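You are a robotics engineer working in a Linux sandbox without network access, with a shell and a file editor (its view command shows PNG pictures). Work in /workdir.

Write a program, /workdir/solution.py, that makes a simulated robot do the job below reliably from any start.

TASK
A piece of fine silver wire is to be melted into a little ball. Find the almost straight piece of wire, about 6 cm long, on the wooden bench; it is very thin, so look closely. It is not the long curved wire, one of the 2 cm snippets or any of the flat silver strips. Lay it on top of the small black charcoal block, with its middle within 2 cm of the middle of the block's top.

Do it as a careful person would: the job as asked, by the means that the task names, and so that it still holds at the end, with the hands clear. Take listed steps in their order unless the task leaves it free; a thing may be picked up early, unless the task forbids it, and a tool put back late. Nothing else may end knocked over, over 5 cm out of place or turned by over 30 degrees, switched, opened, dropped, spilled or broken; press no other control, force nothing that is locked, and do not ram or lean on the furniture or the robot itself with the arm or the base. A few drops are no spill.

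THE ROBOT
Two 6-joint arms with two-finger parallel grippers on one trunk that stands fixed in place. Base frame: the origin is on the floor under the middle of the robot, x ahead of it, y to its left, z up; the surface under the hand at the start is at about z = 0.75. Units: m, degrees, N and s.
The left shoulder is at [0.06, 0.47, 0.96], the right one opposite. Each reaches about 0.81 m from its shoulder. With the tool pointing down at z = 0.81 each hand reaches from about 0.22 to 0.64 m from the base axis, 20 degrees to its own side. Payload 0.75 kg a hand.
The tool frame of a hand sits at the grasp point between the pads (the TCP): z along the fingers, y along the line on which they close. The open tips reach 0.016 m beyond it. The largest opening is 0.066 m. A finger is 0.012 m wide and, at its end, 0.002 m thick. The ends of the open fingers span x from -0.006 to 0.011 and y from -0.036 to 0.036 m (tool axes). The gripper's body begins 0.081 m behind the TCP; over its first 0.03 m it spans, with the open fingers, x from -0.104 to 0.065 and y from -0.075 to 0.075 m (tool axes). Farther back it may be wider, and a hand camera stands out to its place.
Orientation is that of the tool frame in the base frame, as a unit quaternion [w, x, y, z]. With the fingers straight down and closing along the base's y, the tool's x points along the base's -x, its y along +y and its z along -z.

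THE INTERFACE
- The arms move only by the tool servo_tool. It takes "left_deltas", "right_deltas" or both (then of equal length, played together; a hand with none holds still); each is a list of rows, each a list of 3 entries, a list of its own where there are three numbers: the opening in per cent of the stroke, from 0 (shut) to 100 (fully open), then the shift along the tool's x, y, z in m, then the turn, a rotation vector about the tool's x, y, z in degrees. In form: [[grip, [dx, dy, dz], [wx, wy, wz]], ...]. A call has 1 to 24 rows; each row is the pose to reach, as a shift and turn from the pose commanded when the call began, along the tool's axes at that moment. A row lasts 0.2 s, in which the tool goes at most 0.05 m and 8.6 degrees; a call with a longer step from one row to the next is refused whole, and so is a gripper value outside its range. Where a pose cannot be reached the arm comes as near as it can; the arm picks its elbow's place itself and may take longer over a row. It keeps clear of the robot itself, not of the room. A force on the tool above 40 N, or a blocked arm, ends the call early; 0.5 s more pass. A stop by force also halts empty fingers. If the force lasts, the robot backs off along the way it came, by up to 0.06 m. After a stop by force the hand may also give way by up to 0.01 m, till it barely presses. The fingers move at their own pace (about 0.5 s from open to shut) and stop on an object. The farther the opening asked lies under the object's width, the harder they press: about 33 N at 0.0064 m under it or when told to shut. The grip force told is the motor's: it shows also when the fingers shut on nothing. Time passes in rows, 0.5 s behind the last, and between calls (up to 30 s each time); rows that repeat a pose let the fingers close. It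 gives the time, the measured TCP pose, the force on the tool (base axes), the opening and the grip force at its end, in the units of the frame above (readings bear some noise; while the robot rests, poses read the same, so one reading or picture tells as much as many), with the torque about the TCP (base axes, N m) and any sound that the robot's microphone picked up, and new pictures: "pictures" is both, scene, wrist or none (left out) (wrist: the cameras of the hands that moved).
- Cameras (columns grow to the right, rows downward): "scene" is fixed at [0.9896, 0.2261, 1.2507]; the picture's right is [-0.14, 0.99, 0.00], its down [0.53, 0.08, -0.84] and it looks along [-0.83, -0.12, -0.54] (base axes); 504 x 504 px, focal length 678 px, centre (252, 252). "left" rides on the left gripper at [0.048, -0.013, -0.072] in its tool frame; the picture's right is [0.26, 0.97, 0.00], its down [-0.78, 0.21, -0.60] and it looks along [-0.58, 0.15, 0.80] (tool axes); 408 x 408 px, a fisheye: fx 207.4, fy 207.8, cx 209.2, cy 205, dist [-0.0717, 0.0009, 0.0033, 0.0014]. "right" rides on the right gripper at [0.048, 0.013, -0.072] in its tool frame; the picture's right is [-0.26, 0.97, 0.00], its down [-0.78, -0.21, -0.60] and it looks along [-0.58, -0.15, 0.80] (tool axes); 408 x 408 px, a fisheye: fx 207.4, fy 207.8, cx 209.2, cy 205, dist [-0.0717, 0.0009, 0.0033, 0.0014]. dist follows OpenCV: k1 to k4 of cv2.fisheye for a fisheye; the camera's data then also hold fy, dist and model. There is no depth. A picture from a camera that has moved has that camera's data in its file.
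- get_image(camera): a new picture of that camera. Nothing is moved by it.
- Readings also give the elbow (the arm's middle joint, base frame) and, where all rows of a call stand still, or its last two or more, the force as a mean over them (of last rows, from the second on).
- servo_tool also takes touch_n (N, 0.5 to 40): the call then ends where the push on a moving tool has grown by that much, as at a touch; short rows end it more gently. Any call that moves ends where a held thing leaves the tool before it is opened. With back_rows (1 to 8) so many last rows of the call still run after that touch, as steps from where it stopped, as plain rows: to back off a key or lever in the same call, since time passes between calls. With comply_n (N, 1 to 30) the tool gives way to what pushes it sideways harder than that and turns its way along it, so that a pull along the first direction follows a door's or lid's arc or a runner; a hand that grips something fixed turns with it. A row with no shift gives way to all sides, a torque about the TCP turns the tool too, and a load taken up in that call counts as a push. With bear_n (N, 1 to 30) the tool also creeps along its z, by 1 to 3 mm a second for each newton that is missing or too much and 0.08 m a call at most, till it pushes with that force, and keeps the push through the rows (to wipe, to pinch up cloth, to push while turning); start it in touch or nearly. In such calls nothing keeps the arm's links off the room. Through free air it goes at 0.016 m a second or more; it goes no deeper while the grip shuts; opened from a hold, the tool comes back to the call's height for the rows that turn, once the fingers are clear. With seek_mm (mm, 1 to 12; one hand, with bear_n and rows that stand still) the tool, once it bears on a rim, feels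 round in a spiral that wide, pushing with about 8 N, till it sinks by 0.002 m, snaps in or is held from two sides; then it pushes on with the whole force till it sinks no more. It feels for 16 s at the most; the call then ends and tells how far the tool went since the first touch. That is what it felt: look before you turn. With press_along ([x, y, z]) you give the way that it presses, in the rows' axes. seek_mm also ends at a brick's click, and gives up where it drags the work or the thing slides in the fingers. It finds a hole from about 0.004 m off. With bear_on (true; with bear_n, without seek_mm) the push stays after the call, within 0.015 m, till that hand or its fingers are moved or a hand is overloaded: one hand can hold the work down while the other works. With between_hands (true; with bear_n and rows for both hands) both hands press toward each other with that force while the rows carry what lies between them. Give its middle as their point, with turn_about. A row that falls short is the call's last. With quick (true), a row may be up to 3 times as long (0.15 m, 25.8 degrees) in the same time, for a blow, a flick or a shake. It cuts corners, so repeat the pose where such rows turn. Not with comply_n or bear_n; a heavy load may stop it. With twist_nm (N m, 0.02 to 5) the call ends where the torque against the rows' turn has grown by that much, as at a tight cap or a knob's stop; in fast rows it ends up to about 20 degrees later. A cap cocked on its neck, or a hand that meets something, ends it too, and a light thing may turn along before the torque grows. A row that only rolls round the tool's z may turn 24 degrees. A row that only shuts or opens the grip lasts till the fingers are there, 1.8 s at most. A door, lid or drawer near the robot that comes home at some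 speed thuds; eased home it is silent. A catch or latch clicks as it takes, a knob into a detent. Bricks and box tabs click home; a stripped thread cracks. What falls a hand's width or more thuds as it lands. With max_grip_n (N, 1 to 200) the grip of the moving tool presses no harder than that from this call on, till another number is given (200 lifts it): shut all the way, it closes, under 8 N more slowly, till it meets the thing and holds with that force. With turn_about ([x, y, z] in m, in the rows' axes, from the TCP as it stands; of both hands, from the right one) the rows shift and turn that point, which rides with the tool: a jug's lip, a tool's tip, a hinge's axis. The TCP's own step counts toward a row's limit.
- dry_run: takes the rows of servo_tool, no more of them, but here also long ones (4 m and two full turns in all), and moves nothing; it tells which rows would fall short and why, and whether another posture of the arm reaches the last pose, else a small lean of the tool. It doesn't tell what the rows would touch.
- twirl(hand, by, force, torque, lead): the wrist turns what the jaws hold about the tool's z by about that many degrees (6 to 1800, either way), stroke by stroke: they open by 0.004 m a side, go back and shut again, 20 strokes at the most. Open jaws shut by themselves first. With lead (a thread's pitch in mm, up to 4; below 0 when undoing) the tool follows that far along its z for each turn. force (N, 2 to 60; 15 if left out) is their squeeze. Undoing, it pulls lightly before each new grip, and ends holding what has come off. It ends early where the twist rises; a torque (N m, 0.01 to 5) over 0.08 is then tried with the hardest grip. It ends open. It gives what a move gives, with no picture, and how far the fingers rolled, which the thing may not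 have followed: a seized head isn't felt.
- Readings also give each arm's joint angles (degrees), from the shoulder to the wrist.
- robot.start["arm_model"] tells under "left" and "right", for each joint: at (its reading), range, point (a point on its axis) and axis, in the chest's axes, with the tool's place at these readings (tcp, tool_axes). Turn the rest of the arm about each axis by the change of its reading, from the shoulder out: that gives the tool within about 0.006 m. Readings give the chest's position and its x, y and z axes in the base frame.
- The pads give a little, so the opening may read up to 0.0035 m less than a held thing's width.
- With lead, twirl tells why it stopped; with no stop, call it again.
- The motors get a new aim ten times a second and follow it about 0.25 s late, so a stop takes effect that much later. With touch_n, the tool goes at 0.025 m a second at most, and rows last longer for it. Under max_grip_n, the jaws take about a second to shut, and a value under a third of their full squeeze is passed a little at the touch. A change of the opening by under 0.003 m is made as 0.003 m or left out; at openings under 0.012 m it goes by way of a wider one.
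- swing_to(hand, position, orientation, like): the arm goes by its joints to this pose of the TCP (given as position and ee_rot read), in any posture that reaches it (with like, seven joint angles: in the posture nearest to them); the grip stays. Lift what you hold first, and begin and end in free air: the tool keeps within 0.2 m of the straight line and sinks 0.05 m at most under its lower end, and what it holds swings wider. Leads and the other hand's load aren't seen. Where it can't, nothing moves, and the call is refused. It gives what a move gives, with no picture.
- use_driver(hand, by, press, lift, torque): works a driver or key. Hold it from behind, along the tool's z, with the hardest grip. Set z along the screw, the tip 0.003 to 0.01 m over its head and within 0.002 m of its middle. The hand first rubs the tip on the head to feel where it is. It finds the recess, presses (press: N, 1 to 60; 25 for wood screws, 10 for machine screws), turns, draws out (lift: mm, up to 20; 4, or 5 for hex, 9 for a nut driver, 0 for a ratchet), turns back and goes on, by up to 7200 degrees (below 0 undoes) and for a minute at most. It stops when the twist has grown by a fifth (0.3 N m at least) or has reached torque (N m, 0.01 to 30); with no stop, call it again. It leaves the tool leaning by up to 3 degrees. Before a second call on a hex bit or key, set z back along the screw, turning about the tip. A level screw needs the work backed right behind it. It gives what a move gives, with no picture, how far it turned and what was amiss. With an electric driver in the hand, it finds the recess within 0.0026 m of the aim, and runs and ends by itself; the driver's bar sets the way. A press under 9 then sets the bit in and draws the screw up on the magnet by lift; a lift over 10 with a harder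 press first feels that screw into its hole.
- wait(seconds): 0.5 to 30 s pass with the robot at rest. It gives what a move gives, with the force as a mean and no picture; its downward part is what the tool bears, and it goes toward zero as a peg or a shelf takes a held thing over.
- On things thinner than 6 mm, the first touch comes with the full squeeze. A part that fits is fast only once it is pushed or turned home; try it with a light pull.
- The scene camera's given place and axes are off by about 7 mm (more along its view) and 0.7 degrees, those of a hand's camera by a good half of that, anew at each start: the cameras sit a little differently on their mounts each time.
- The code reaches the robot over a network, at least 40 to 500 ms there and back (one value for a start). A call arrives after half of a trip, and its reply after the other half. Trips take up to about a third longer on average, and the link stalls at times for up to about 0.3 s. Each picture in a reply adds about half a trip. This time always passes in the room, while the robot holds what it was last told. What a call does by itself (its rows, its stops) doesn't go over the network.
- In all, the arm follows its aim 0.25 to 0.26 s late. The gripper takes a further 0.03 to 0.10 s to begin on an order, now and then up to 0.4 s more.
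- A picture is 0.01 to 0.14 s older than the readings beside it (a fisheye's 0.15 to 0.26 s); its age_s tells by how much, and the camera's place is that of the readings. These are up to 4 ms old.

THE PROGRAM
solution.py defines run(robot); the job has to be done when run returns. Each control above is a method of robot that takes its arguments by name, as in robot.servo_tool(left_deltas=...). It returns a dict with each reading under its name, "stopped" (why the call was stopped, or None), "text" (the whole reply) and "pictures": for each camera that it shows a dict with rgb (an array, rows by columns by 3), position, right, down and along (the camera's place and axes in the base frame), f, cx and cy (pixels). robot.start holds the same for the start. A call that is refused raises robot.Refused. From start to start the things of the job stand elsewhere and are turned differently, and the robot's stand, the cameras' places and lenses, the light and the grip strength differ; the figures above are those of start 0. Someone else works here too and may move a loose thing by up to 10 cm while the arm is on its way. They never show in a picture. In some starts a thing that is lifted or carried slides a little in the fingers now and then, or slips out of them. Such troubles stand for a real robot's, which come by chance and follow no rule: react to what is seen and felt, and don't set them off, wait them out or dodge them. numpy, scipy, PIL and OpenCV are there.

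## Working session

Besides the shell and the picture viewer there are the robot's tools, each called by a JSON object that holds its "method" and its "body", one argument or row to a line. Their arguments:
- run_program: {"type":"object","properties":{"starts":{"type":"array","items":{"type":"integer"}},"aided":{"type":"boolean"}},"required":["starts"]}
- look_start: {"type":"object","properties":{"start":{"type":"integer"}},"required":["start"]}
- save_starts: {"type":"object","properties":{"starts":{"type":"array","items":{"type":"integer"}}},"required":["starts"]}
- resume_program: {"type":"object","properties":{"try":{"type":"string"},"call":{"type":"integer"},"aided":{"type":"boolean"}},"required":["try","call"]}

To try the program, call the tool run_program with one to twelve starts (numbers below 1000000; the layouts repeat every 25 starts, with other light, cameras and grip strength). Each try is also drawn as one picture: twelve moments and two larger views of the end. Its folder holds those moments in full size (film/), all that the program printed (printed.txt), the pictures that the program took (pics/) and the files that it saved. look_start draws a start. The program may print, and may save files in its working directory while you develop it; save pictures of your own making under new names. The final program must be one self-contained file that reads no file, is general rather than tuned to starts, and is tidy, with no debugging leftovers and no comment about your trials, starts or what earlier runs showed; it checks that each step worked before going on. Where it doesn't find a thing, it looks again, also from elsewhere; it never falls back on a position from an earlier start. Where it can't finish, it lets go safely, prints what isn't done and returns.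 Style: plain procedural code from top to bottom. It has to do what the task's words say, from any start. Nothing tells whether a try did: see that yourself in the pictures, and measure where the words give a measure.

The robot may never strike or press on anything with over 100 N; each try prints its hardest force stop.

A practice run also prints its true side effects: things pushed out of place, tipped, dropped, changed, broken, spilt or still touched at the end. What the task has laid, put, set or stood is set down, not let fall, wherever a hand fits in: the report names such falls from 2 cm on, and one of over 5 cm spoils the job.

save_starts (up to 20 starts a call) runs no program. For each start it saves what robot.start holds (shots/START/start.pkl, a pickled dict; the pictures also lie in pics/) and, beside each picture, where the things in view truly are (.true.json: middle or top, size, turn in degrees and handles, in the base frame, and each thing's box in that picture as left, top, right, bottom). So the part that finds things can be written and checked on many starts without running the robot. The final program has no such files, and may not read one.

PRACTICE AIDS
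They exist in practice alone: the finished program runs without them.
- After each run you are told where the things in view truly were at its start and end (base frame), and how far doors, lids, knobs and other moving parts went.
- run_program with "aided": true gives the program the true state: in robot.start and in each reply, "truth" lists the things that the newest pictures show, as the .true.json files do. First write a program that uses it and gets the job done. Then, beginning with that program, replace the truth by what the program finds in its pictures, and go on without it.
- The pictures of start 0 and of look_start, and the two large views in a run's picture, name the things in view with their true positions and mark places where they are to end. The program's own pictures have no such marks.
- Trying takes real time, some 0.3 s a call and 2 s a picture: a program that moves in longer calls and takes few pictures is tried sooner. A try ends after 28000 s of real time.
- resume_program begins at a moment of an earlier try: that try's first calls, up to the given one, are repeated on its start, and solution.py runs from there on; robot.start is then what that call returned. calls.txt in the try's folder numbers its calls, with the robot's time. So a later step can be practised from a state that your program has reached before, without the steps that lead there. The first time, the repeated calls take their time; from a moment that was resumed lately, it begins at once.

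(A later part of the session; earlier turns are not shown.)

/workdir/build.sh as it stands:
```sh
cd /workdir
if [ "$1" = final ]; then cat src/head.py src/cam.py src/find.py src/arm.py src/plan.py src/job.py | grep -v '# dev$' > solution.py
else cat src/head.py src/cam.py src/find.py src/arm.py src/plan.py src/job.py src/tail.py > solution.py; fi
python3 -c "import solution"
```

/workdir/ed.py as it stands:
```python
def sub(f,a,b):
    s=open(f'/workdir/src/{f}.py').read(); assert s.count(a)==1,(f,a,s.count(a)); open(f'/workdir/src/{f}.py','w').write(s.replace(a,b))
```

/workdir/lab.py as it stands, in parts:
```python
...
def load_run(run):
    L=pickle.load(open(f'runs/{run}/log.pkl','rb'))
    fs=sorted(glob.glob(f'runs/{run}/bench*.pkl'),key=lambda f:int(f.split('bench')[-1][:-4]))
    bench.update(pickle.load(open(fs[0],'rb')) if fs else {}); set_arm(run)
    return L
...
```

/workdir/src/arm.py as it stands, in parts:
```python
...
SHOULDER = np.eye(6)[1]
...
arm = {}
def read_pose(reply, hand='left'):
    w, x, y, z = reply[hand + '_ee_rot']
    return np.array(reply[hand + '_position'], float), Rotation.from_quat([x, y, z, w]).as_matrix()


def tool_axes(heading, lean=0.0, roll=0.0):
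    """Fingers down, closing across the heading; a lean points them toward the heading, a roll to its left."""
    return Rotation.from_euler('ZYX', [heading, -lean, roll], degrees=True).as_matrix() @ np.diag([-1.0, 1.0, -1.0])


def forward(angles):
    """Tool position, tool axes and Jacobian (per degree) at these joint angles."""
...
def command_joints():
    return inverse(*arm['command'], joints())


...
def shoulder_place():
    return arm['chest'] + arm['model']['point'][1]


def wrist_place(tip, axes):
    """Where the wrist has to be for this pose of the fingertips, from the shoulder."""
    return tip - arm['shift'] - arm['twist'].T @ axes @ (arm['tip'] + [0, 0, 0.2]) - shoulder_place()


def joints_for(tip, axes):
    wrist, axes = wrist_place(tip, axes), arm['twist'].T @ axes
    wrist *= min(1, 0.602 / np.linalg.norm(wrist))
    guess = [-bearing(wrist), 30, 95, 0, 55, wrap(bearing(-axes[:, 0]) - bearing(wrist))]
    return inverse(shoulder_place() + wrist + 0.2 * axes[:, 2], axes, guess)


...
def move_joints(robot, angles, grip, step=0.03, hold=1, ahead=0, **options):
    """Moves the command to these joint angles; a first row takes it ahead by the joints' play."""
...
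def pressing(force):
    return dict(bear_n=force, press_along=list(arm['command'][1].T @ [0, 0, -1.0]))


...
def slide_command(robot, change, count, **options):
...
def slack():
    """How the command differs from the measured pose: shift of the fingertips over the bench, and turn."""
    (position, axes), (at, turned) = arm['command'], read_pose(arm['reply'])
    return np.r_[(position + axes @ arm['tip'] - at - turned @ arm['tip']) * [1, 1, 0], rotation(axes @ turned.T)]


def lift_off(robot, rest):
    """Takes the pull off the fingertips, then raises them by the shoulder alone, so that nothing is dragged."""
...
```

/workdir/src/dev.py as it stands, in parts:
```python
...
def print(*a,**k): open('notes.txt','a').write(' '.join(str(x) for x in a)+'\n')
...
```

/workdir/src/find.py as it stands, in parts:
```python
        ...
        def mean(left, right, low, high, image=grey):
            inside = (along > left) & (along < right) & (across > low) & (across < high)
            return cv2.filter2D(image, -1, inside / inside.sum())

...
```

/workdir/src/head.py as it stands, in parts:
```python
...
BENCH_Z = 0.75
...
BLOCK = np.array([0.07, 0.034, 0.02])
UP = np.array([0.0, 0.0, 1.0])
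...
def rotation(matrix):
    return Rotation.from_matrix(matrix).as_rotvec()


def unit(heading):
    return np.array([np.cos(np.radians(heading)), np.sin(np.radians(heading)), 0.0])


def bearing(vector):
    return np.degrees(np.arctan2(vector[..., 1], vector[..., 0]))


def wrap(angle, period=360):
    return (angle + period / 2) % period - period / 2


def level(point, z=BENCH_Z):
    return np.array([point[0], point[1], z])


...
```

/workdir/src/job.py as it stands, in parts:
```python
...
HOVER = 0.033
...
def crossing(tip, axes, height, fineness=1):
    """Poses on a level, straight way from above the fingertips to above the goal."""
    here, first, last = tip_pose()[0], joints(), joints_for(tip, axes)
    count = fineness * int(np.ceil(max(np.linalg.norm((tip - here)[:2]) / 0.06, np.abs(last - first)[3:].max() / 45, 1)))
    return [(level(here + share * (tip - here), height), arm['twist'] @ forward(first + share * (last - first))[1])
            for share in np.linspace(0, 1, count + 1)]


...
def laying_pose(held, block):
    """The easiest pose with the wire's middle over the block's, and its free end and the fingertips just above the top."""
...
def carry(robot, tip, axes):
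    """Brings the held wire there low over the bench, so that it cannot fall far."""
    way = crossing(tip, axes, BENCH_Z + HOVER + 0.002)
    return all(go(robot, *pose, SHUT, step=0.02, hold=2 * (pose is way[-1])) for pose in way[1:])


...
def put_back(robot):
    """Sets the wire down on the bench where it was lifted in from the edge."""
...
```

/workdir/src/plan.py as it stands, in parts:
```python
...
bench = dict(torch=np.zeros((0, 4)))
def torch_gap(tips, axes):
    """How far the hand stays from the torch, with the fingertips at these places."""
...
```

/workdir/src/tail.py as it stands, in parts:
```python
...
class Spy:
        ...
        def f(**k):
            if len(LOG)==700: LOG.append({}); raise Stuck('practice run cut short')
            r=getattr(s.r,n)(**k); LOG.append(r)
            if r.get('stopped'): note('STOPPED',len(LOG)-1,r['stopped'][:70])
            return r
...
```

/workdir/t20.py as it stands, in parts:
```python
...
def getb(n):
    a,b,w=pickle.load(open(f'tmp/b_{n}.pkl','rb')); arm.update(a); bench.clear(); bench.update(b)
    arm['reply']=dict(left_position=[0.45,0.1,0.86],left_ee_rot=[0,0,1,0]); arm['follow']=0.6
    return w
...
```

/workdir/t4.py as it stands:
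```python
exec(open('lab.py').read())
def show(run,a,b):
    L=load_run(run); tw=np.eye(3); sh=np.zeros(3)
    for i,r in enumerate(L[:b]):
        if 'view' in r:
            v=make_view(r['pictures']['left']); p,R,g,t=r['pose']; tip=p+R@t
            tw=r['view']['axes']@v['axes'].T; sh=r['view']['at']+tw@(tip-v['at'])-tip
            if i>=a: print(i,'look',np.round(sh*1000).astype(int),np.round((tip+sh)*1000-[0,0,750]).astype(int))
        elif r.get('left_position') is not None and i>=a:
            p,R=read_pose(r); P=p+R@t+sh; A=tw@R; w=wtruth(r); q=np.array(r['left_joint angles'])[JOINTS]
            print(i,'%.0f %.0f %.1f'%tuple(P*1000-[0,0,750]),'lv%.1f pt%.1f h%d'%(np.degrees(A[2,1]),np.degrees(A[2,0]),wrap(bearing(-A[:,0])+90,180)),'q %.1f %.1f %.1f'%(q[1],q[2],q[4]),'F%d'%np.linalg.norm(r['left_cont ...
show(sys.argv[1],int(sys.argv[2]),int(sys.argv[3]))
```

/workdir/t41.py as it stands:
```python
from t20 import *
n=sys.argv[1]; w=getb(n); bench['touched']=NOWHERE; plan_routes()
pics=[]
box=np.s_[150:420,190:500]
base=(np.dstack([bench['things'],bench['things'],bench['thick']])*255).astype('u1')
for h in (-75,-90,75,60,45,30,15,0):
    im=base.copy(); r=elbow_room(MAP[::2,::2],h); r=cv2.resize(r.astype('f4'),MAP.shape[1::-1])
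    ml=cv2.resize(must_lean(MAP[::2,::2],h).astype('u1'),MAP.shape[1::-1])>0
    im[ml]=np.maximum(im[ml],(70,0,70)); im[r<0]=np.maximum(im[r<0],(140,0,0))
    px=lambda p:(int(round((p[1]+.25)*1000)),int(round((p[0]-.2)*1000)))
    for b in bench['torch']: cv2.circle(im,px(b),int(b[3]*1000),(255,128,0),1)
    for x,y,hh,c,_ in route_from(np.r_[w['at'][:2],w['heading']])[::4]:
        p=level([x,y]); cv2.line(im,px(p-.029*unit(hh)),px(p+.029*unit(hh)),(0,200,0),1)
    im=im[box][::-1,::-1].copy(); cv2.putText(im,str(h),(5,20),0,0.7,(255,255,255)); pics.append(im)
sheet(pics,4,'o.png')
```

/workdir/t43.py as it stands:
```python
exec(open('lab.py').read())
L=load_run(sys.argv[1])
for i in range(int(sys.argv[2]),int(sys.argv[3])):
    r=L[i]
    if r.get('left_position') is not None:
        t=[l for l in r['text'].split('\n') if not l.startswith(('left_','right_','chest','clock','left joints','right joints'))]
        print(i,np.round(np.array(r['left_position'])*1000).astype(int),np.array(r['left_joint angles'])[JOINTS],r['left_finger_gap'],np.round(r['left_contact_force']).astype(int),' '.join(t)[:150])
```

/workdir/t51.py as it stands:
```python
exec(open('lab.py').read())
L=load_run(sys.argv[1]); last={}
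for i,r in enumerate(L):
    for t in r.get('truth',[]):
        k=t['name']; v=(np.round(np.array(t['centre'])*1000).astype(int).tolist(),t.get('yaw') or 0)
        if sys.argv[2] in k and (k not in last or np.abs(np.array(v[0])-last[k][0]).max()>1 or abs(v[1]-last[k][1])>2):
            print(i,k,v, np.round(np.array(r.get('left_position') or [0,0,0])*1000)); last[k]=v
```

```bash
cd /workdir; python3 t51.py 068_start222 "short silver wire" | tail -32; grep -n "^stroke" runs/068_start222/notes.txt | cut -c1-170; python3 t41.py 22 2>&1 | tail -3; cat t42.py
```

```text
5 short silver wire ([514, 208, 750], -90.0) [0 0 0]
49 short silver wire ([520, 198, 751], -91.0) [523. 199. 767.]
50 short silver wire ([516, 206, 750], -92.0) [519. 208. 766.]
51 short silver wire ([529, 192, 750], -93.0) [532. 192. 766.]
52 short silver wire ([526, 196, 750], -94.0) [528. 197. 766.]
66 short silver wire ([521, 208, 750], -98.0) [523. 213. 766.]
67 short silver wire ([528, 195, 751], -98.0) [531. 197. 766.]
68 short silver wire ([524, 206, 750], -102.0) [528. 209. 766.]
69 short silver wire ([528, 196, 751], -104.0) [532. 196. 767.]
80 short silver wire ([525, 190, 750], -110.0) [529. 191. 766.]
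81 short silver wire ([525, 180, 751], -112.0) [529. 180. 767.]
82 short silver wire ([527, 167, 750], -115.0) [529. 167. 766.]
83 short silver wire ([528, 156, 750], -116.0) [531. 155. 766.]
85 short silver wire ([526, 157, 750], -116.0) [530. 154. 775.]
95 short silver wire ([521, 158, 754], -90.0) [528. 182. 766.]
97 short silver wire ([519, 158, 750], -77.0) [529. 181. 772.]
109 short silver wire ([520, 165, 750], -79.0) [521. 169. 766.]
110 short silver wire ([523, 146, 750], -79.0) [523. 147. 766.]
111 short silver wire ([524, 153, 750], -80.0) [524. 155. 766.]
112 short silver wire ([526, 139, 750], -79.0) [527. 138. 766.]
133 short silver wire ([522, 130, 750], -80.0) [533. 148. 766.]
134 short silver wire ([519, 122, 750], -80.0) [531. 138. 766.]
151 short silver wire ([514, 114, 750], -82.0) [513. 111. 766.]
161 short silver wire ([508, 105, 750], -82.0) [509. 121. 765.]
162 short silver wire ([507, 99, 750], -82.0) [508. 113. 765.]
163 short silver wire ([505, 84, 750], -82.0) [505.  98. 764.]
235 short silver wire ([437, 292, 0], 95.0) [499.  91. 764.]
7:stroke grip 52 tool 24 lean 1 r 0.530 w 0.532 q 50 land True [1, 0, 2] to [534, 196] -69 strain 0.0 sag [-1, 0]
10:stroke grip 52 tool 19 lean 0 r 0.546 w 0.550 q 54 land True [1, 0, 2] to [538, 191] -88 strain 0.0 sag [-1, 0]
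13:stroke grip 52 tool 9 lean 1 r 0.549 w 0.551 q 54 land True [1, 1, 3] to [535, 153] -98 strain 0.5 sag [-1, 0]
16:stroke grip 0 tool 0 lean 0 r 0.560 w 0.563 q 57 land True [1, 1, 4] to [535, 163] -91 strain 0.3 sag [-1, 0]
19:stroke grip 52 tool 172 lean 2 r 0.565 w 0.554 q 55 land True [1, 2, 3] to [535, 134] -102 strain 2.1 sag [-1, 0]
24:stroke grip 0 tool -13 lean 9 r 0.578 w 0.563 q 57 land True [2, 3, 3] to [532, 120] -103 strain 1.6 sag [-1, 0]
28:stroke grip 52 tool 166 lean 3 r 0.585 w 0.568 q 58 land True [1, 1, 3] to [525, 107] -105 strain 7.3 sag [-1, 1]
31:stroke grip 0 tool 165 lean 16 r 0.581 w 0.556 q 56 land True [1, 0, 3] to [514, 77] -105 strain 3.2 sag [-1, 0]
37:stroke grip 0 tool 173 lean 33 r 0.596 w 0.550 q 56 land False [2, 4, 11] to [504, 47] -105 strain 3.9 sag [-1, 0]
41:stroke grip 0 tool 172 lean 32 r 0.594 w 0.551 q 56 land False [0, 2, 8] to [504, 47] -106 strain 3.8 sag [-1, 0]
45:stroke grip 0 tool 172 lean 32 r 0.596 w 0.553 q 57 land False [0, 5, 11] to [504, 47] -106 strain 3.8 sag [-1, 0]
52:stroke grip 52 tool 163 lean 18 r 0.607 w 0.540 q 53 land True [0, 1, 4] to [501, 85] -107 strain 3.2 sag [-1, 0]
exec(open('lab.py').read())
run=sys.argv[1]; L=load_run(run); i=int(sys.argv[2])
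for r in L[:i]:
    if 'view' in r:
        v=make_view(r['pictures']['left']); p,R,g,t=r['pose']; tip=p+R@t
        arm['twist']=r['view']['axes']@v['axes'].T; arm['shift']=r['view']['at']+arm['twist']@(tip-v['at'])-tip; arm['tip']=t
    if r.get('left_position') is not None: arm['reply']=r
arm['follow']=0.6; bench['touched']=NOWHERE
print('twist',np.degrees(rotation(arm['twist'])).round(1),'shift',arm['shift'].round(3), 'range',np.array(arm['model']['range'])[JOINTS].tolist())
plan_routes()
def info(x,y,h,side=1):
    w=dict(at=level([x,y]),heading=h,side=side); H=next_hold(w)
    print((x,y,h),'stretch %.3f elbow %.3f'%(stretch(w['at']),elbow_room(w['at'],h)),must_lean(w['at'],h),H['grip'],'tool %d lean %d strain %.1f clear %.3f w %.3f'%(bearing(-H['axes'][:,0]),np.degrees(np.arccos(min(1,-H["axes"][2,2]))),H['strain'],clearance(H['tip'],H['axes']),np.linalg.norm(wrist_place(H['tip'],H['axes']))),[np.round(s*[1000,1000,1]).astype(int).tolist() for s in H['steps']])
if __name__=='__main__':
    for a in sys.argv[3:]: info(*eval(a))
```

```bash
cd /workdir; python3 t4.py 068_start222 84 98; echo; python3 t4.py 068_start222 158 240 | cut -c1-100;  python3 t43.py 068_start222 230 238
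```

```text
84 537 153 3.1 lv0.2 pt0.6 h82 q 60.6 46.9 75.9 F21 ('527 156', -116, 1)
85 537 152 11.6 lv-0.2 pt-0.0 h82 q 59.4 47.4 75.9 F34 ('526 157', -116, 0)
86 536 152 29.3 lv-0.2 pt0.1 h82 q 57.6 47.5 77.8 F12 ('526 157', -116, 0)
87 555 152 32.5 lv-0.1 pt-8.8 h89 q 54.0 54.1 67.5 F33 ('526 157', -116, 0)
88 look [10 -7  3] [554 151  33]
90 536 170 9.9 lv-0.6 pt-0.4 h89 q 56.0 54.7 71.2 F6 ('526 157', -116, 0)
91 537 172 8.4 lv0.1 pt-0.3 h89 q 56.2 54.6 71.5 F20 ('526 157', -116, 0)
92 537 170 7.2 lv-0.7 pt-0.3 h89 q 56.3 54.6 71.0 F4 ('526 157', -116, 0)
93 537 171 3.9 lv-0.5 pt-0.2 h89 q 56.8 54.5 70.9 F26 ('526 157', -116, 5)
94 537 171 4.0 lv-0.5 pt-0.1 h89 q 56.8 54.4 71.0 F21 ('526 157', -115, 5)
95 534 177 3.6 lv-0.1 pt0.5 h88 q 56.0 56.1 70.8 F30 ('521 158', -90, 113)
96 534 177 3.6 lv0.1 pt0.4 h88 q 56.0 56.1 70.8 F14 ('521 158', -91, 111)
97 535 177 9.7 lv-0.4 pt0.0 h88 q 55.2 56.5 70.8 F26 ('519 158', -77, 180)

158 530 125 8.5 lv15.9 pt0.6 h75 q 55.0 58.6 64.0 F26 ('514 114', -82, 180)
159 529 126 2.6 lv16.0 pt0.1 h75 q 55.8 58.4 64.1 F27 ('514 114', -82, 175)
160 529 126 2.6 lv16.0 pt0.1 h75 q 55.8 58.3 64.1 F24 ('514 114', -82, 175)
161 523 116 2.8 lv16.1 pt-0.2 h75 q 55.9 58.0 64.1 F19 ('508 105', -82, 179)
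162 522 108 2.7 lv16.0 pt0.0 h75 q 56.7 56.6 64.4 F26 ('507 99', -82, 178)
163 519 92 2.3 lv16.0 pt0.0 h75 q 58.0 53.8 65.2 F27 ('505 84', -82, 177)
164 519 92 2.5 lv16.0 pt-0.2 h75 q 58.4 53.0 65.9 F26 ('504 84', -82, 179)
165 521 90 11.0 lv16.3 pt0.5 h75 q 57.5 53.3 65.8 F33 ('505 84', -82, 180)
166 520 91 31.6 lv16.2 pt0.2 h75 q 55.6 52.8 68.5 F8 ('505 84', -82, 180)
167 512 91 35.5 lv8.3 pt0.4 h-79 q 53.0 55.6 66.8 F32 ('505 84', -82, 180)
168 look [10  0  3] [510  89  36]
170 512 94 36.9 lv18.9 pt-4.2 h85 q 52.6 58.3 65.7 F30 ('505 84', -82, 180)
171 513 100 33.5 lv30.1 pt-4.5 h81 q 51.5 65.4 61.1 F28 ('505 84', -82, 180)
172 look [13  3  0] [516 104  31]
173 505 79 33.8 lv30.4 pt-3.6 h79 q 53.1 62.1 62.9 F24 ('505 84', -82, 180)
174 look [14  2  0] [506  78  34]
176 526 97 8.7 lv30.4 pt-4.0 h82 q 56.5 60.6 61.5 F15 ('505 84', -82, 180)
177 524 96 7.7 lv30.4 pt-4.3 h82 q 56.4 60.8 61.4 F29 ('505 84', -82, 180)
178 522 98 6.0 lv30.1 pt-4.4 h83 q 56.2 61.6 61.1 F29 ('505 84', -82, 180)
179 522 98 6.8 lv30.0 pt-4.4 h82 q 56.2 61.4 61.4 F23 ('505 84', -82, 180)
180 523 95 9.8 lv30.3 pt-4.5 h82 q 56.5 60.3 62.2 F26 ('505 84', -82, 180)
181 523 98 6.6 lv30.3 pt-4.3 h82 q 56.2 61.6 61.0 F29 ('505 84', -82, 180)
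182 522 98 8.3 lv30.0 pt-4.3 h82 q 56.1 61.3 61.8 F9 ('505 84', -82, 180)
183 524 95 10.5 lv30.6 pt-4.1 h82 q 56.2 60.7 61.6 F23 ('505 84', -82, 180)
184 524 95 2.6 lv30.5 pt-4.3 h82 q 57.2 60.4 61.1 F24 ('505 84', -82, 180)
185 530 91 19.5 lv31.2 pt-2.3 h82 q 55.6 60.3 60.7 F22 ('505 84', -82, 180)
186 532 91 31.5 lv31.0 pt-1.7 h82 q 54.3 60.4 61.4 F14 ('505 84', -82, 180)
187 513 101 33.1 lv30.0 pt-4.2 h81 q 51.6 65.0 62.3 F26 ('505 84', -82, 180)
188 look [13  3  0] [513 102  33]
189 507 79 34.3 lv30.3 pt-3.3 h79 q 53.2 61.9 62.9 F18 ('505 84', -82, 180)
190 look [13  2  0] [506  78  34]
192 523 96 9.2 lv30.7 pt-4.5 h82 q 56.5 60.6 61.9 F22 ('505 84', -82, 180)
193 523 96 7.6 lv30.0 pt-4.1 h82 q 56.6 60.4 61.9 F24 ('505 84', -82, 180)
194 525 95 8.6 lv30.1 pt-3.9 h82 q 56.8 59.8 61.9 F26 ('505 84', -82, 180)
195 524 96 7.1 lv30.5 pt-4.3 h82 q 56.7 60.5 61.7 F28 ('505 84', -82, 180)
196 522 97 6.5 lv29.8 pt-4.4 h81 q 56.7 60.3 62.3 F8 ('505 84', -82, 180)
197 524 96 8.0 lv30.4 pt-4.2 h82 q 56.6 60.4 61.7 F18 ('505 84', -82, 180)
198 523 97 7.7 lv30.1 pt-4.4 h82 q 56.6 60.5 62.0 F27 ('505 84', -82, 180)
199 523 97 7.9 lv30.1 pt-4.3 h82 q 56.5 60.6 62.0 F25 ('505 84', -82, 180)
200 524 96 7.8 lv30.1 pt-3.7 h81 q 56.5 60.7 61.5 F20 ('505 84', -82, 180)
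201 531 92 35.9 lv30.9 pt-2.1 h82 q 53.7 60.6 61.8 F16 ('505 84', -82, 180)
202 513 100 32.4 lv30.0 pt-4.4 h81 q 52.2 64.2 63.0 F27 ('505 84', -82, 180)
203 look [13  3  0] [513 100  32]
204 506 78 35.2 lv30.1 pt-3.2 h78 q 53.2 61.6 63.3 F25 ('505 84', -82, 180)
205 look [13  2  0] [506  77  35]
207 525 97 8.0 lv30.1 pt-4.4 h82 q 56.9 59.7 62.5 F14 ('505 84', -82, 180)
208 524 98 5.7 lv30.1 pt-4.7 h82 q 56.9 60.2 62.1 F8 ('505 84', -82, 180)
209 523 99 5.7 lv30.3 pt-5.2 h82 q 57.0 60.2 62.5 F24 ('505 84', -82, 180)
210 525 98 6.3 lv30.1 pt-4.5 h82 q 57.0 60.0 62.2 F7 ('505 84', -82, 180)
211 525 97 7.2 lv30.1 pt-4.4 h82 q 56.9 59.9 62.2 F8 ('505 84', -82, 180)
212 525 97 8.3 lv30.2 pt-4.3 h82 q 56.8 59.9 62.2 F9 ('505 84', -82, 180)
213 526 97 8.9 lv30.2 pt-4.2 h82 q 56.8 59.8 62.2 F8 ('505 84', -82, 180)
214 526 97 11.0 lv30.2 pt-4.1 h82 q 56.6 59.8 62.4 F14 ('505 84', -82, 180)
215 526 96 11.2 lv30.3 pt-3.5 h81 q 56.5 59.8 62.1 F8 ('505 84', -82, 180)
216 534 91 38.9 lv31.1 pt-1.8 h82 q 53.9 59.6 62.3 F8 ('505 84', -82, 180)
217 514 101 34.3 lv29.7 pt-4.4 h81 q 52.1 63.8 63.4 F27 ('505 84', -82, 180)
218 look [13  3  0] [514 101  34]
219 507 79 35.1 lv30.4 pt-3.6 h78 q 53.5 61.0 63.9 F26 ('505 84', -82, 180)
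220 look [14  2  0] [507  78  35]
222 504 80 178.1 lv30.3 pt-1.5 h74 q 43.3 52.1 80.2 F8 ('505 84', -82, 180)
223 513 80 180.7 lv13.5 pt5.2 h75 q 45.0 43.3 83.8 F33 ('505 84', -82, 180)
224 521 80 181.3 lv-0.4 pt17.7 h72 q 40.2 52.4 73.6 F32 ('505 84', -82, 180)
225 520 80 34.9 lv-0.2 pt18.0 h73 q 48.5 65.7 52.0 F8 ('505 84', -82, 180)
226 look [10 -2  4] [517  76  39]
227 512 60 32.4 lv-0.0 pt17.5 h74 q 50.9 62.6 53.3 F26 ('505 84', -82, 180)
228 look [ 9 -3  4] [512  60  32]
230 528 74 10.9 lv0.6 pt18.4 h73 q 52.4 64.4 48.2 F6 ('505 84', -82, 180)
231 528 76 7.7 lv0.5 pt18.2 h73 q 52.5 64.7 47.8 F9 ('505 84', -82, 180)
232 528 77 3.9 lv0.4 pt18.1 h72 q 52.8 65.0 47.4 F15 ('505 84', -82, 180)
233 527 77 3.9 lv0.3 pt18.1 h72 q 52.8 64.9 47.4 F13 ('505 84', -82, 180)
234 524 80 3.9 lv-0.3 pt18.3 h72 q 51.9 66.7 46.6 F29 ('505 84', -82, 180)
235 516 84 4.0 lv-0.0 pt18.3 h72 q 50.3 70.0 45.2 F21 ('437 292', 95, 180)
236 516 83 3.8 lv-0.1 pt18.4 h72 q 50.4 70.0 45.1 F20 ('437 292', 95, 180)
237 515 84 4.8 lv0.0 pt18.6 h72 q 49.9 70.8 44.4 F26 ('437 292', 95, 180)
238 517 85 32.1 lv0.0 pt18.8 h72 q 46.9 70.8 47.0 F9 ('437 292', 95, 180)
239 514 84 33.1 lv6.2 pt16.1 h-68 q 49.9 64.5 55.6 F21 ('437 292', 95, 180)
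230 [512  82 771] [  43.4   52.4   64.4  -11.2   48.2 -145.7] 0.034 [ 4 -3  4] stops so far: 1, the hardest at 40 N
231 [512  84 768] [  43.3   52.5   64.7  -11.2   47.8 -145.8] 0.034 [ 6 -6  4] stops so far: 1, the hardest at 40 N
232 [511  84 764] [  43.3   52.8   65.   -11.1   47.4 -146.3] 0.034 [-8  6 12] stops so far: 1, the hardest at 40 N
233 [511  84 764] [  43.2   52.8   64.9  -11.1   47.4 -146.4] 0.034 [-7  4 10] stops so far: 1, the hardest at 40 N
234 [508  87 764] [  43.5   51.9   66.7  -12.    46.6 -145.9] 0.0336 [ 21 -17   9] stops so far: 1, the hardest at 40 N
235 [499  91 764] [  43.8   50.3   70.   -12.2   45.2 -144.7] 0.0338 [16 -9 11] heard: thud stops so far: 1, the hardest at 40 N
236 [499  91 764] [  43.9   50.4   70.   -12.7   45.1 -144. ] 0.0344 [-7  5 18] stops so far: 1, the hardest at 40 N
237 [499  91 764] [  43.8   49.9   70.8  -12.7   44.4 -144.4] 0.034 [ 18 -18  -8] stops so far: 1, the hardest at 40 N
```

View /workdir/o.png

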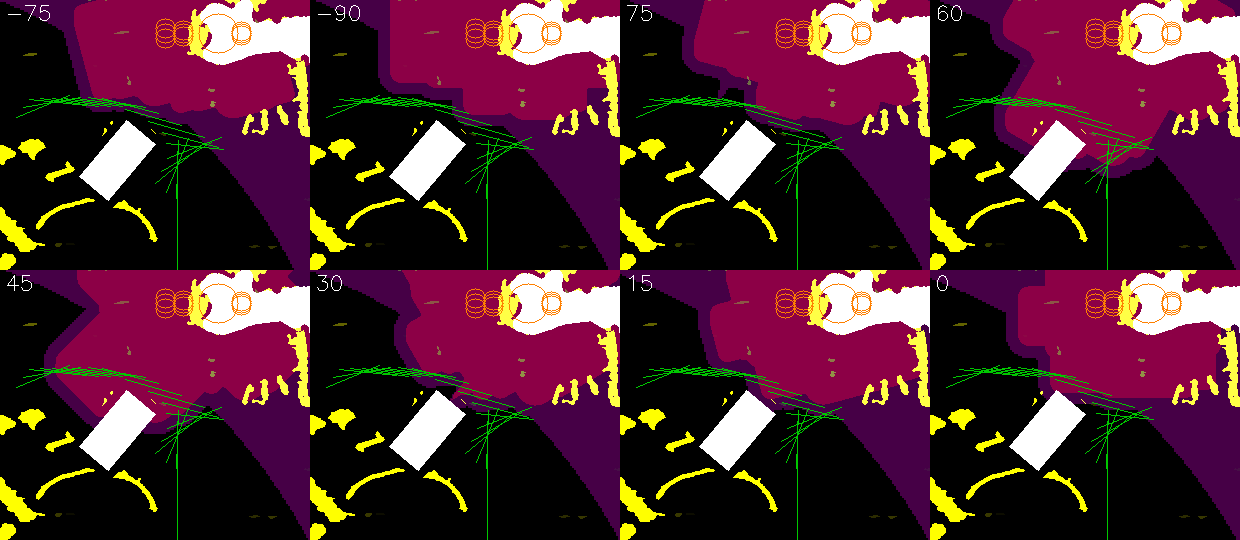

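```bash
cd /workdir; python3 t43.py 068_start222 176 200 | cut -c1-90; for r in 067 068; do echo $r $(cat runs/${r}_*/notes.txt | grep -c "land True") $(cat runs/${r}_*/notes.txt | grep -c "land False"); done; grep "land False" runs/06[78]_*/notes.txt | cut -c1-150; python3 t42.py 068_start222 175 "0.517,0.081,-105,-1"
```

```text
176 [512 106 770] [  28.5   56.5   60.6   36.5   61.5 -174.2] 0.0 [-13   8   5] stops so f
177 [510 104 770] [  28.7   56.4   60.8   36.6   61.4 -174.2] 0.0 [ 25 -13  -9] stops so f
178 [508 107 768] [  28.7   56.2   61.6   36.4   61.1 -174.2] 0.0 [ 25 -13  -8] stops so f
179 [507 107 769] [  28.7   56.2   61.4   36.2   61.4 -174.3] 0.0 [-20  11   5] stops so f
180 [509 104 772] [  28.8   56.5   60.3   36.4   62.2 -174.2] 0.0 [-23  12   5] stops so f
181 [509 107 768] [  28.6   56.2   61.6   36.6   61.  -174.5] 0.0 [ 25 -14  -8] stops so f
182 [507 107 770] [  28.7   56.1   61.3   36.1   61.8 -174.5] 0.0 [-4  3 -8] stops so far:
183 [510 104 772] [  28.8   56.2   60.7   36.6   61.6 -174.3] 0.0 [-20  11   5] stops so f
184 [510 103 764] [  28.8   57.2   60.4   36.8   61.1 -174.6] 0.0 [-21  11   6] stops so f
185 [516  99 781] [  28.8   55.6   60.3   37.    60.7 -174.7] 0.0 [ 19 -10  -8] stops so f
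186 [517 100 793] [  28.8   54.3   60.4   36.3   61.4 -174.4] 0.0 [10 -5 -9] stops so far:
187 [499 110 795] [  28.9   51.6   65.    35.9   62.3 -174.3] 0.0 [ 22 -12  -9] stops so f
189 [493  86 796] [  31.2   53.2   61.9   35.8   62.9 -174.2] 0.0 [-16   9   3] stops so f
192 [509 104 771] [  28.7   56.5   60.6   36.9   61.9 -174.6] 0.0 [-20  10   6] stops so f
193 [509 104 770] [  28.9   56.6   60.4   36.    61.9 -174.5] 0.0 [-20  12   6] stops so f
194 [511 103 770] [  28.9   56.8   59.8   36.    61.9 -174.2] 0.0 [-23  12   4] stops so f
195 [510 104 769] [  28.7   56.7   60.5   36.6   61.7 -174.4] 0.0 [ 23 -13  -9] stops so f
196 [508 105 768] [  28.9   56.7   60.3   35.7   62.3 -174.5] 0.0 [ 4 -1 -8] stops so far:
197 [510 104 770] [  28.7   56.6   60.4   36.5   61.7 -174.3] 0.0 [14 -9 -8] stops so far:
198 [509 105 770] [  28.8   56.6   60.5   36.1   62.  -174.4] 0.0 [ 23 -12  -9] stops so f
199 [508 105 770] [  28.8   56.5   60.6   36.1   62.  -174.4] 0.0 [ 22 -12  -8] stops so f
067 116 0
068 86 3
runs/068_start222/notes.txt:stroke grip 0 tool 173 lean 33 r 0.596 w 0.550 q 56 land False [2, 4, 11] to [504, 47] -105 strain 3.9 sag [-1, 0]
runs/068_start222/notes.txt:stroke grip 0 tool 172 lean 32 r 0.594 w 0.551 q 56 land False [0, 2, 8] to [504, 47] -106 strain 3.8 sag [-1, 0]
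runs/068_start222/notes.txt:stroke grip 0 tool 172 lean 32 r 0.596 w 0.553 q 57 land False [0, 5, 11] to [504, 47] -106 strain 3.8 sag [-1, 0]
twist [-0.8 -2.2  0.1] shift [0.014 0.002 0.   ] range [[-175.0, 175.0], [-104.0, 70.0], [2.0, 178.0], [-175.0, 175.0], [-105.0, 126.0], [-175.0, 175.0]]
(0.517, 0.081, -105) stretch 0.600 elbow -0.005 True 0 tool 165 lean 23 strain 3.9 clear 0.026 w 0.556 [[513, 74, -105], [509, 63, -105], [506, 52, -105]]
```

```bash
cd /workdir; cat > e1.py <<'EOF'
from ed import sub
sub('plan','''    reach, roll = np.linalg.norm(wrist), abs(wrap(bearing(-axes[:, 0]) - bearing(wrist)))
''','''    forearm = axes.T @ (unit(bearing(wrist)) - 0.45 * UP)
    reach, roll = np.linalg.norm(wrist), 180 - abs(bearing(forearm))
''')
sub('arm','''        if np.linalg.norm((at - position) * [1, 1, 0.5]) < 1.15 * within and np.abs(rotation(turned @ axes.T)).max() < 8 * within:
            return True
''','''        off, askew = np.linalg.norm((at - position) * [1, 1, 0.5]), np.abs(rotation(axes.T @ turned) * [1, 1, 0.3]).max()
        if off < within and askew < 7 * within:
            return True
''')
sub('arm','''(0.0012, 0.0012, 0.0014, 0.0017, 0.002, 0.0022, 0.0024, 0.0026)''','''(0.0014, 0.0014, 0.0016, 0.002, 0.0023, 0.0025, 0.0028, 0.003)''')
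sub('arm','''def lift_off(robot, rest):
    """Takes the pull off the fingertips, then raises them by the shoulder alone, so that nothing is dragged."""
    slide_command(robot, rest - slack(), 2, **pressing(3))
''','''def lift_off(robot):
    """Raises the fingertips by the shoulder alone, so that nothing is dragged."""
''')
sub('arm','''    free = move_joints(robot, command_joints() - 4 * SHOULDER, arm['grip'], step=0.008)
''','''    move_joints(robot, command_joints() - 4 * SHOULDER, arm['grip'], step=0.008)
''')
sub('arm','''arm['command'][1]
    return free
''','''arm['command'][1]
''')
sub('job','''spin=spin)
    lift_off(robot, rest)
''','''spin=spin)
        slide_command(robot, rest - slack(), 2, **pressing(3))  # takes the pull off the fingertips
    lift_off(robot)
''')
EOF
python3 e1.py; tail -12 src/arm.py; cat > t56.py <<'EOF'
exec(open('lab.py').read())
E=[]
for run in ('068_start222','068_start217','067_start209','068_start218'):
    L=load_run(run)
    for r in L:
        if r.get('left_position') is not None and r['left_position'][2]<0.83:
            p,R=read_pose(r); w=wrist_place(p+R@arm['tip'],R); q=abs(r['left_joint angles'][6])
            E.append((q,abs(wrap(bearing(-R[:,0])-bearing(w))),180-abs(bearing(R.T@(unit(bearing(w))-0.45*UP))),np.degrees(np.arccos(min(1,-R[2,2])))))
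E=np.array(E)
for lo,hi in ((0,5),(5,20),(20,60)):
    e=E[(E[:,3]>=lo)&(E[:,3]<hi)&(E[:,0]>110)]
    print(lo,hi,len(e),'old',np.percentile(e[:,1]-e[:,0],[0,50,100]).round(1),'new',np.percentile(e[:,2]-e[:,0],[0,50,100]).round(1))
EOF
python3 t56.py; python3 t42.py 068_start222 175 "0.517,0.081,-105,-1" "0.526,0.110,-105,-1" "0.538,0.138,-103,-1"; python3 t20.py 22 9 10 11 12 17 24 18
```

```text
    """How the command differs from the measured pose: shift of the fingertips over the bench, and turn."""
    (position, axes), (at, turned) = arm['command'], read_pose(arm['reply'])
    return np.r_[(position + axes @ arm['tip'] - at - turned @ arm['tip']) * [1, 1, 0], rotation(axes @ turned.T)]


def lift_off(robot):
    """Raises the fingertips by the shoulder alone, so that nothing is dragged."""
    arm['command'] = np.r_[arm['command'][0][:2], read_pose(arm['reply'])[0][2]], arm['command'][1]
    move_joints(robot, command_joints() - 4 * SHOULDER, arm['grip'], step=0.008)
    angles, arm['sag'][1] = command_joints(), SAG[1]
    lag = joints()[1] + SAG[1] - DEAD_BAND[1] / 2 - angles[1]
    arm['command'] = arm['command'][0] + [0, 0, lag * forward(angles)[2][2, 1]], arm['command'][1]
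0 5 74 old [-1.9  0.4  2. ] new [-0.3 -0.   1.2]
5 20 129 old [-8.5 -2.4  8. ] new [-4.2  0.2  1.8]
20 60 82 old [-64.5 -14.9  -7.2] new [-46.3  -1.4   7.5]
twist [-0.8 -2.2  0.1] shift [0.014 0.002 0.   ] range [[-175.0, 175.0], [-104.0, 70.0], [2.0, 178.0], [-175.0, 175.0], [-105.0, 126.0], [-175.0, 175.0]]
(0.517, 0.081, -105) stretch 0.600 elbow -0.005 True 0 tool -170 lean 8 strain 4.0 clear 0.017 w 0.565 [[513, 74, -105], [509, 63, -105], [506, 52, -105]]
(0.526, 0.11, -105) stretch 0.588 elbow 0.004 True 0 tool -170 lean 1 strain 4.4 clear 0.009 w 0.573 [[520, 99, -105], [518, 93, -105], [514, 77, -105]]
(0.538, 0.138, -103) stretch 0.581 elbow 0.016 False 0 tool -13 lean 8 strain 1.7 clear 0.020 w 0.563 [[535, 129, -103], [532, 119, -103]]
9 ['7s', '13(5,0) room 13 strain 2', '37(27,0) room 10 strain 2', '23(15,0) room 11 strain 2', '23(14,0) room 18 strain 2', '25(16,0) room 13 strain 2', '24(15,0) room 12 strain 2']
22 ['7s', '16(6,1) room 7 strain 5', '32(22,1) room 5 strain 7', '32(19,0) room 5 strain 7', '28(18,1) room 5 strain 7', '30(20,1) room 6 strain 6', '32(19,1) room 5 strain 7']
10 ['7s', '7(4,0) room 50 strain 0', '16(12,0) room 50 strain 0', '11(7,0) room 50 strain 0', '14(9,0) room 45 strain 0', '14(10,0) room 49 strain 0', '17(13,0) room 25 strain 0']
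11 ['6s', '10(7,0) room 20 strain 2', '28(24,0) room 18 strain 2', '18(15,0) room 21 strain 2', '31(28,0) room 16 strain 3', '23(20,0) room 18 strain 2', '29(26,0) room 16 strain 3']
17 ['6s', '6(2,0) room 30 strain 1', '10(5,0) room 21 strain 1', '12(5,0) room 21 strain 1', '10(5,0) room 21 strain 2', '8(3,0) room 29 strain 1', '12(6,0) room 24 strain 2']
12 ['6s', '7(4,0) room 31 strain 6', '14(9,0) room 25 strain 6', '13(8,0) room 22 strain 6', '9(4,0) room 25 strain 6', '16(9,0) room 25 strain 6', '13(9,0) room 25 strain 6']
24 ['8s', '5(2,0) room 50 strain 0', '10(7,0) room 50 strain 0', '10(7,0) room 50 strain 0', '10(6,0) room 50 strain 0', '8(5,0) room 50 strain 0', '10(6,0) room 50 strain 0']
18 ['9s', '7(2,0) room 21 strain 1', '12(6,0) room 21 strain 1', '15(11,0) room 17 strain 1', '12(7,0) room 21 strain 1', '11(6,0) room 21 strain 1', '16(9,0) room 21 strain 1']
```

```bash
cd /workdir; cat > e1.py <<'EOF'
from ed import sub
sub('job','''    for place in (arm['home'][0] + 0.02 * unit(bench['edge']['heading']), tip):
        carry(robot, place, axes)
''','''    place = arm['home'][0] + 0.02 * unit(bench['edge']['heading'])
    turned = place, tool_axes(bearing(place - shoulder_place()) + np.clip(joints_for(tip, axes)[5], -160, 160), 8)
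    for pose in (turned, (tip, axes)):  # the wrist rolls first, far from the torch
        carry(robot, *pose)
''')
sub('job','''axes @ held['along']))
    put_back(robot)
''','''axes @ held['along']))
    carry(robot, *turned)
    put_back(robot)
''')
EOF
python3 e1.py; cat > t57.py <<'EOF'
exec(open('t20.py').read().split("if __name__")[0])
def setpose(tip,axes):
    q=joints_for(tip,axes); p,R,_=forward(q)
    arm['reply']={'left_position':p,'left_ee_rot':np.roll(Rotation.from_matrix(R).as_quat(),1),'left_joint angles':np.insert(q,2,0)}
def one(n):
    getb(n); b0=dict(bench['block']); out=[]
    for d in ([0,0],[-.04,-.04],[0,-.05]):
        axes=tool_axes(180,8); tip=np.array([0.3,0.03,0.783]); setpose(tip,axes)
        held=dict(middle=axes.T@np.array([0.026,0,0.012]),along=axes.T@unit(0))
        bench['block']=dict(b0,at=b0['at']+[d[0],d[1],0])
        if np.linalg.norm(bench['block']['at'][:2]-bench['torch'][0,:2])<0.055: out.append('--'); continue
        t,a=laying_pose(held,bench['block'])
        place=tip+[0.02,0,0]; turned=place,tool_axes(bearing(place-shoulder_place())+np.clip(joints_for(t,a)[5],-160,160),8)
        setpose(*turned); way=crossing(t,a,BENCH_Z+HOVER+0.002,4); Q=np.array([joints_for(*p) for p in way])
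        out.append('gap %d path %d q4min %d q5 %d..%d'%(torch_gap(t,a)*1000,min(torch_gap(*p) for p in way)*1000,Q[:,4].min(),Q[:,5].min(),Q[:,5].max()))
    print(n,' | '.join(out),flush=True)
from multiprocessing import Pool
with Pool(2) as p: p.map(one,[f[6:-4] for f in glob.glob("tmp/b_*.pkl")])
EOF
python3 t57.py | sort -n; sh build.sh
```

```text
0 gap 49 path 48 q4min 63 q5 -133..-127 | gap 48 path 48 q4min 59 q5 -128..-122 | gap 26 path 27 q4min 51 q5 -140..-136
8 gap 43 path 47 q4min 35 q5 -95..-87 | gap 44 path 46 q4min 31 q5 55..63 | gap 26 path 28 q4min 31 q5 -87..-80
9 gap 19 path 22 q4min 31 q5 48..56 | gap 25 path 25 q4min 32 q5 125..131 | gap 5 path 1 q4min 21 q5 36..46
10 gap 20 path 29 q4min 57 q5 -75..-67 | gap 29 path 28 q4min 55 q5 -70..-62 | gap 20 path 21 q4min 47 q5 -68..-61
11 gap 38 path 40 q4min 31 q5 53..61 | gap 24 path 24 q4min 33 q5 32..38 | gap 19 path 22 q4min 20 q5 42..53
12 gap 50 path 50 q4min 62 q5 -99..-91 | gap 50 path 50 q4min 61 q5 -94..-86 | gap 50 path 50 q4min 59 q5 -96..-88
15 gap 21 path 27 q4min 39 q5 32..37 | gap 26 path 34 q4min 37 q5 20..23 | gap 22 path 28 q4min 40 q5 -23..-20
16 gap 22 path 30 q4min 46 q5 -64..-56 | gap 23 path 32 q4min 36 q5 -9..-8 | gap 19 path 20 q4min 42 q5 -53..-46
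17 gap 50 path 50 q4min 47 q5 138..143 | gap 50 path 44 q4min 61 q5 -111..-104 | gap 50 path 44 q4min 40 q5 -128..-121
18 gap 21 path 24 q4min 23 q5 -118..-109 | gap 19 path 13 q4min 31 q5 0..5 | gap 0 path 5 q4min 22 q5 13..24
19 gap 50 path 50 q4min 51 q5 -90..-82 | gap 50 path 50 q4min 57 q5 -82..-74 | gap 47 path 48 q4min 46 q5 -85..-77
20 gap 28 path 21 q4min 54 q5 -90..-83 | gap 21 path 26 q4min 38 q5 -34..-30 | gap 18 path 17 q4min 38 q5 -145..-139
21 gap 19 path 20 q4min 60 q5 81..89 | gap 41 path 42 q4min 65 q5 -111..-104 | gap 27 path 26 q4min 52 q5 109..116
22 gap 30 path 38 q4min 35 q5 -8..-7 | gap 50 path 50 q4min 34 q5 2..2 | gap 21 path 28 q4min 40 q5 -2..-1
23 gap 44 path 46 q4min 45 q5 -73..-65 | gap 35 path 39 q4min 42 q5 -66..-58 | gap 21 path 21 q4min 33 q5 -60..-53
24 gap 21 path 24 q4min 46 q5 -35..-31 | gap 50 path 50 q4min 47 q5 -27..-23 | gap 31 path 32 q4min 39 q5 -72..-65
30 gap 23 path 23 q4min 44 q5 21..25 | gap 21 path 24 q4min 47 q5 -18..-15 | gap 20 path 26 q4min 51 q5 134..139
31 gap 50 path 50 q4min 56 q5 -75..-67 | gap 50 path 50 q4min 53 q5 -70..-62 | gap 45 path 50 q4min 52 q5 -68..-61
32 gap 25 path 22 q4min 69 q5 -128..-123 | gap 34 path 37 q4min 68 q5 -124..-118 | gap 21 path 24 q4min 54 q5 86..93
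33 gap 50 path 50 q4min 39 q5 102..109 | gap 44 path 46 q4min 31 q5 54..62 | gap 26 path 28 q4min 30 q5 -89..-81
34 gap 21 path 17 q4min 40 q5 -119..-112 | gap 23 path 22 q4min 23 q5 143..150 | gap 0 path -4 q4min 34 q5 8..15
35 gap 20 path 29 q4min 57 q5 -75..-68 | gap 34 path 31 q4min 55 q5 -71..-63 | gap 24 path 22 q4min 46 q5 -69..-62
37 gap 50 path 50 q4min 62 q5 -99..-91 | gap 50 path 50 q4min 60 q5 -94..-86 | gap 38 path 38 q4min 61 q5 -92..-85
58 gap 50 path 50 q4min 39 q5 102..109 | gap 45 path 47 q4min 30 q5 54..62 | gap 27 path 29 q4min 30 q5 -89..-81
59 gap 19 path 14 q4min 40 q5 -119..-112 | gap 19 path 19 q4min 23 q5 143..150 | --
84 gap 20 path 16 q4min 39 q5 -119..-112 | gap 18 path 18 q4min 30 q5 126..132 | gap 0 path -6 q4min 33 q5 7..14
133 gap 50 path 49 q4min 38 q5 103..110 | gap 32 path 34 q4min 39 q5 59..67 | gap 24 path 26 q4min 29 q5 -88..-81
```

```bash
cd /workdir; cat > e1.py <<'EOF'
from ed import sub
sub('job','''def laying_pose(held, block):
    """The easiest pose with the wire's middle over the block's, and its free end and the fingertips just above the top."""
''','''def laying_tip(held, axes):
    """Where the fingertips put the wire's middle on the block's; a little aside if the torch is that close."""
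    height = BENCH_Z + BLOCK[2] + 0.002 + 0.006 * np.abs(axes[2, :2]).sum()
    tip = level(bench['block']['at'] - axes @ held['middle'], height)
    shy = np.clip(0.01 - torch_gap(tip, axes), 0, 0.006)
    return tip + shy * unit(bearing(tip - bench['torch'][:, :3].mean(0))) if shy else tip


def laying_pose(held):
    """The easiest pose over the block with both the wire's free end and the fingertips just above its top."""
''')
sub('job','''            tip = level(block['at'] - axes @ held['middle'], BENCH_Z + BLOCK[2] + 0.002 + 0.006 * np.abs(axes[2, :2]).sum())
            askew = abs(np.sin(np.radians(heading - block['heading'])))
''','''            tip, askew = laying_tip(held, axes), abs(np.sin(np.radians(heading - bench['block']['heading'])))
''')
sub('job','''laying_pose(held, bench['block'])''','''laying_pose(held)''')
sub('job','''        bench['block'], tip = block, level(block['at'] - axes @ held['middle'], tip[2])
''','''        bench['block'] = block
        tip = laying_tip(held, axes)
''')
EOF
python3 e1.py; sed -i "s/laying_pose(held,bench\['block'\])/laying_pose(held)/" t57.py; python3 t57.py | sort -n | grep -E "^(9|18|34|84) "; sh build.sh
```

```text
9 gap 19 path 22 q4min 31 q5 48..56 | gap 25 path 25 q4min 32 q5 125..131 | gap 7 path 2 q4min 35 q5 10..17
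18 gap 21 path 24 q4min 23 q5 -118..-109 | gap 19 path 13 q4min 31 q5 0..5 | gap 6 path -4 q4min 36 q5 -130..-122
34 gap 21 path 17 q4min 40 q5 -119..-112 | gap 23 path 22 q4min 23 q5 143..150 | gap 1 path -1 q4min 35 q5 7..15
84 gap 20 path 16 q4min 39 q5 -119..-112 | gap 18 path 18 q4min 30 q5 126..132 | gap 1 path -3 q4min 34 q5 7..14
```

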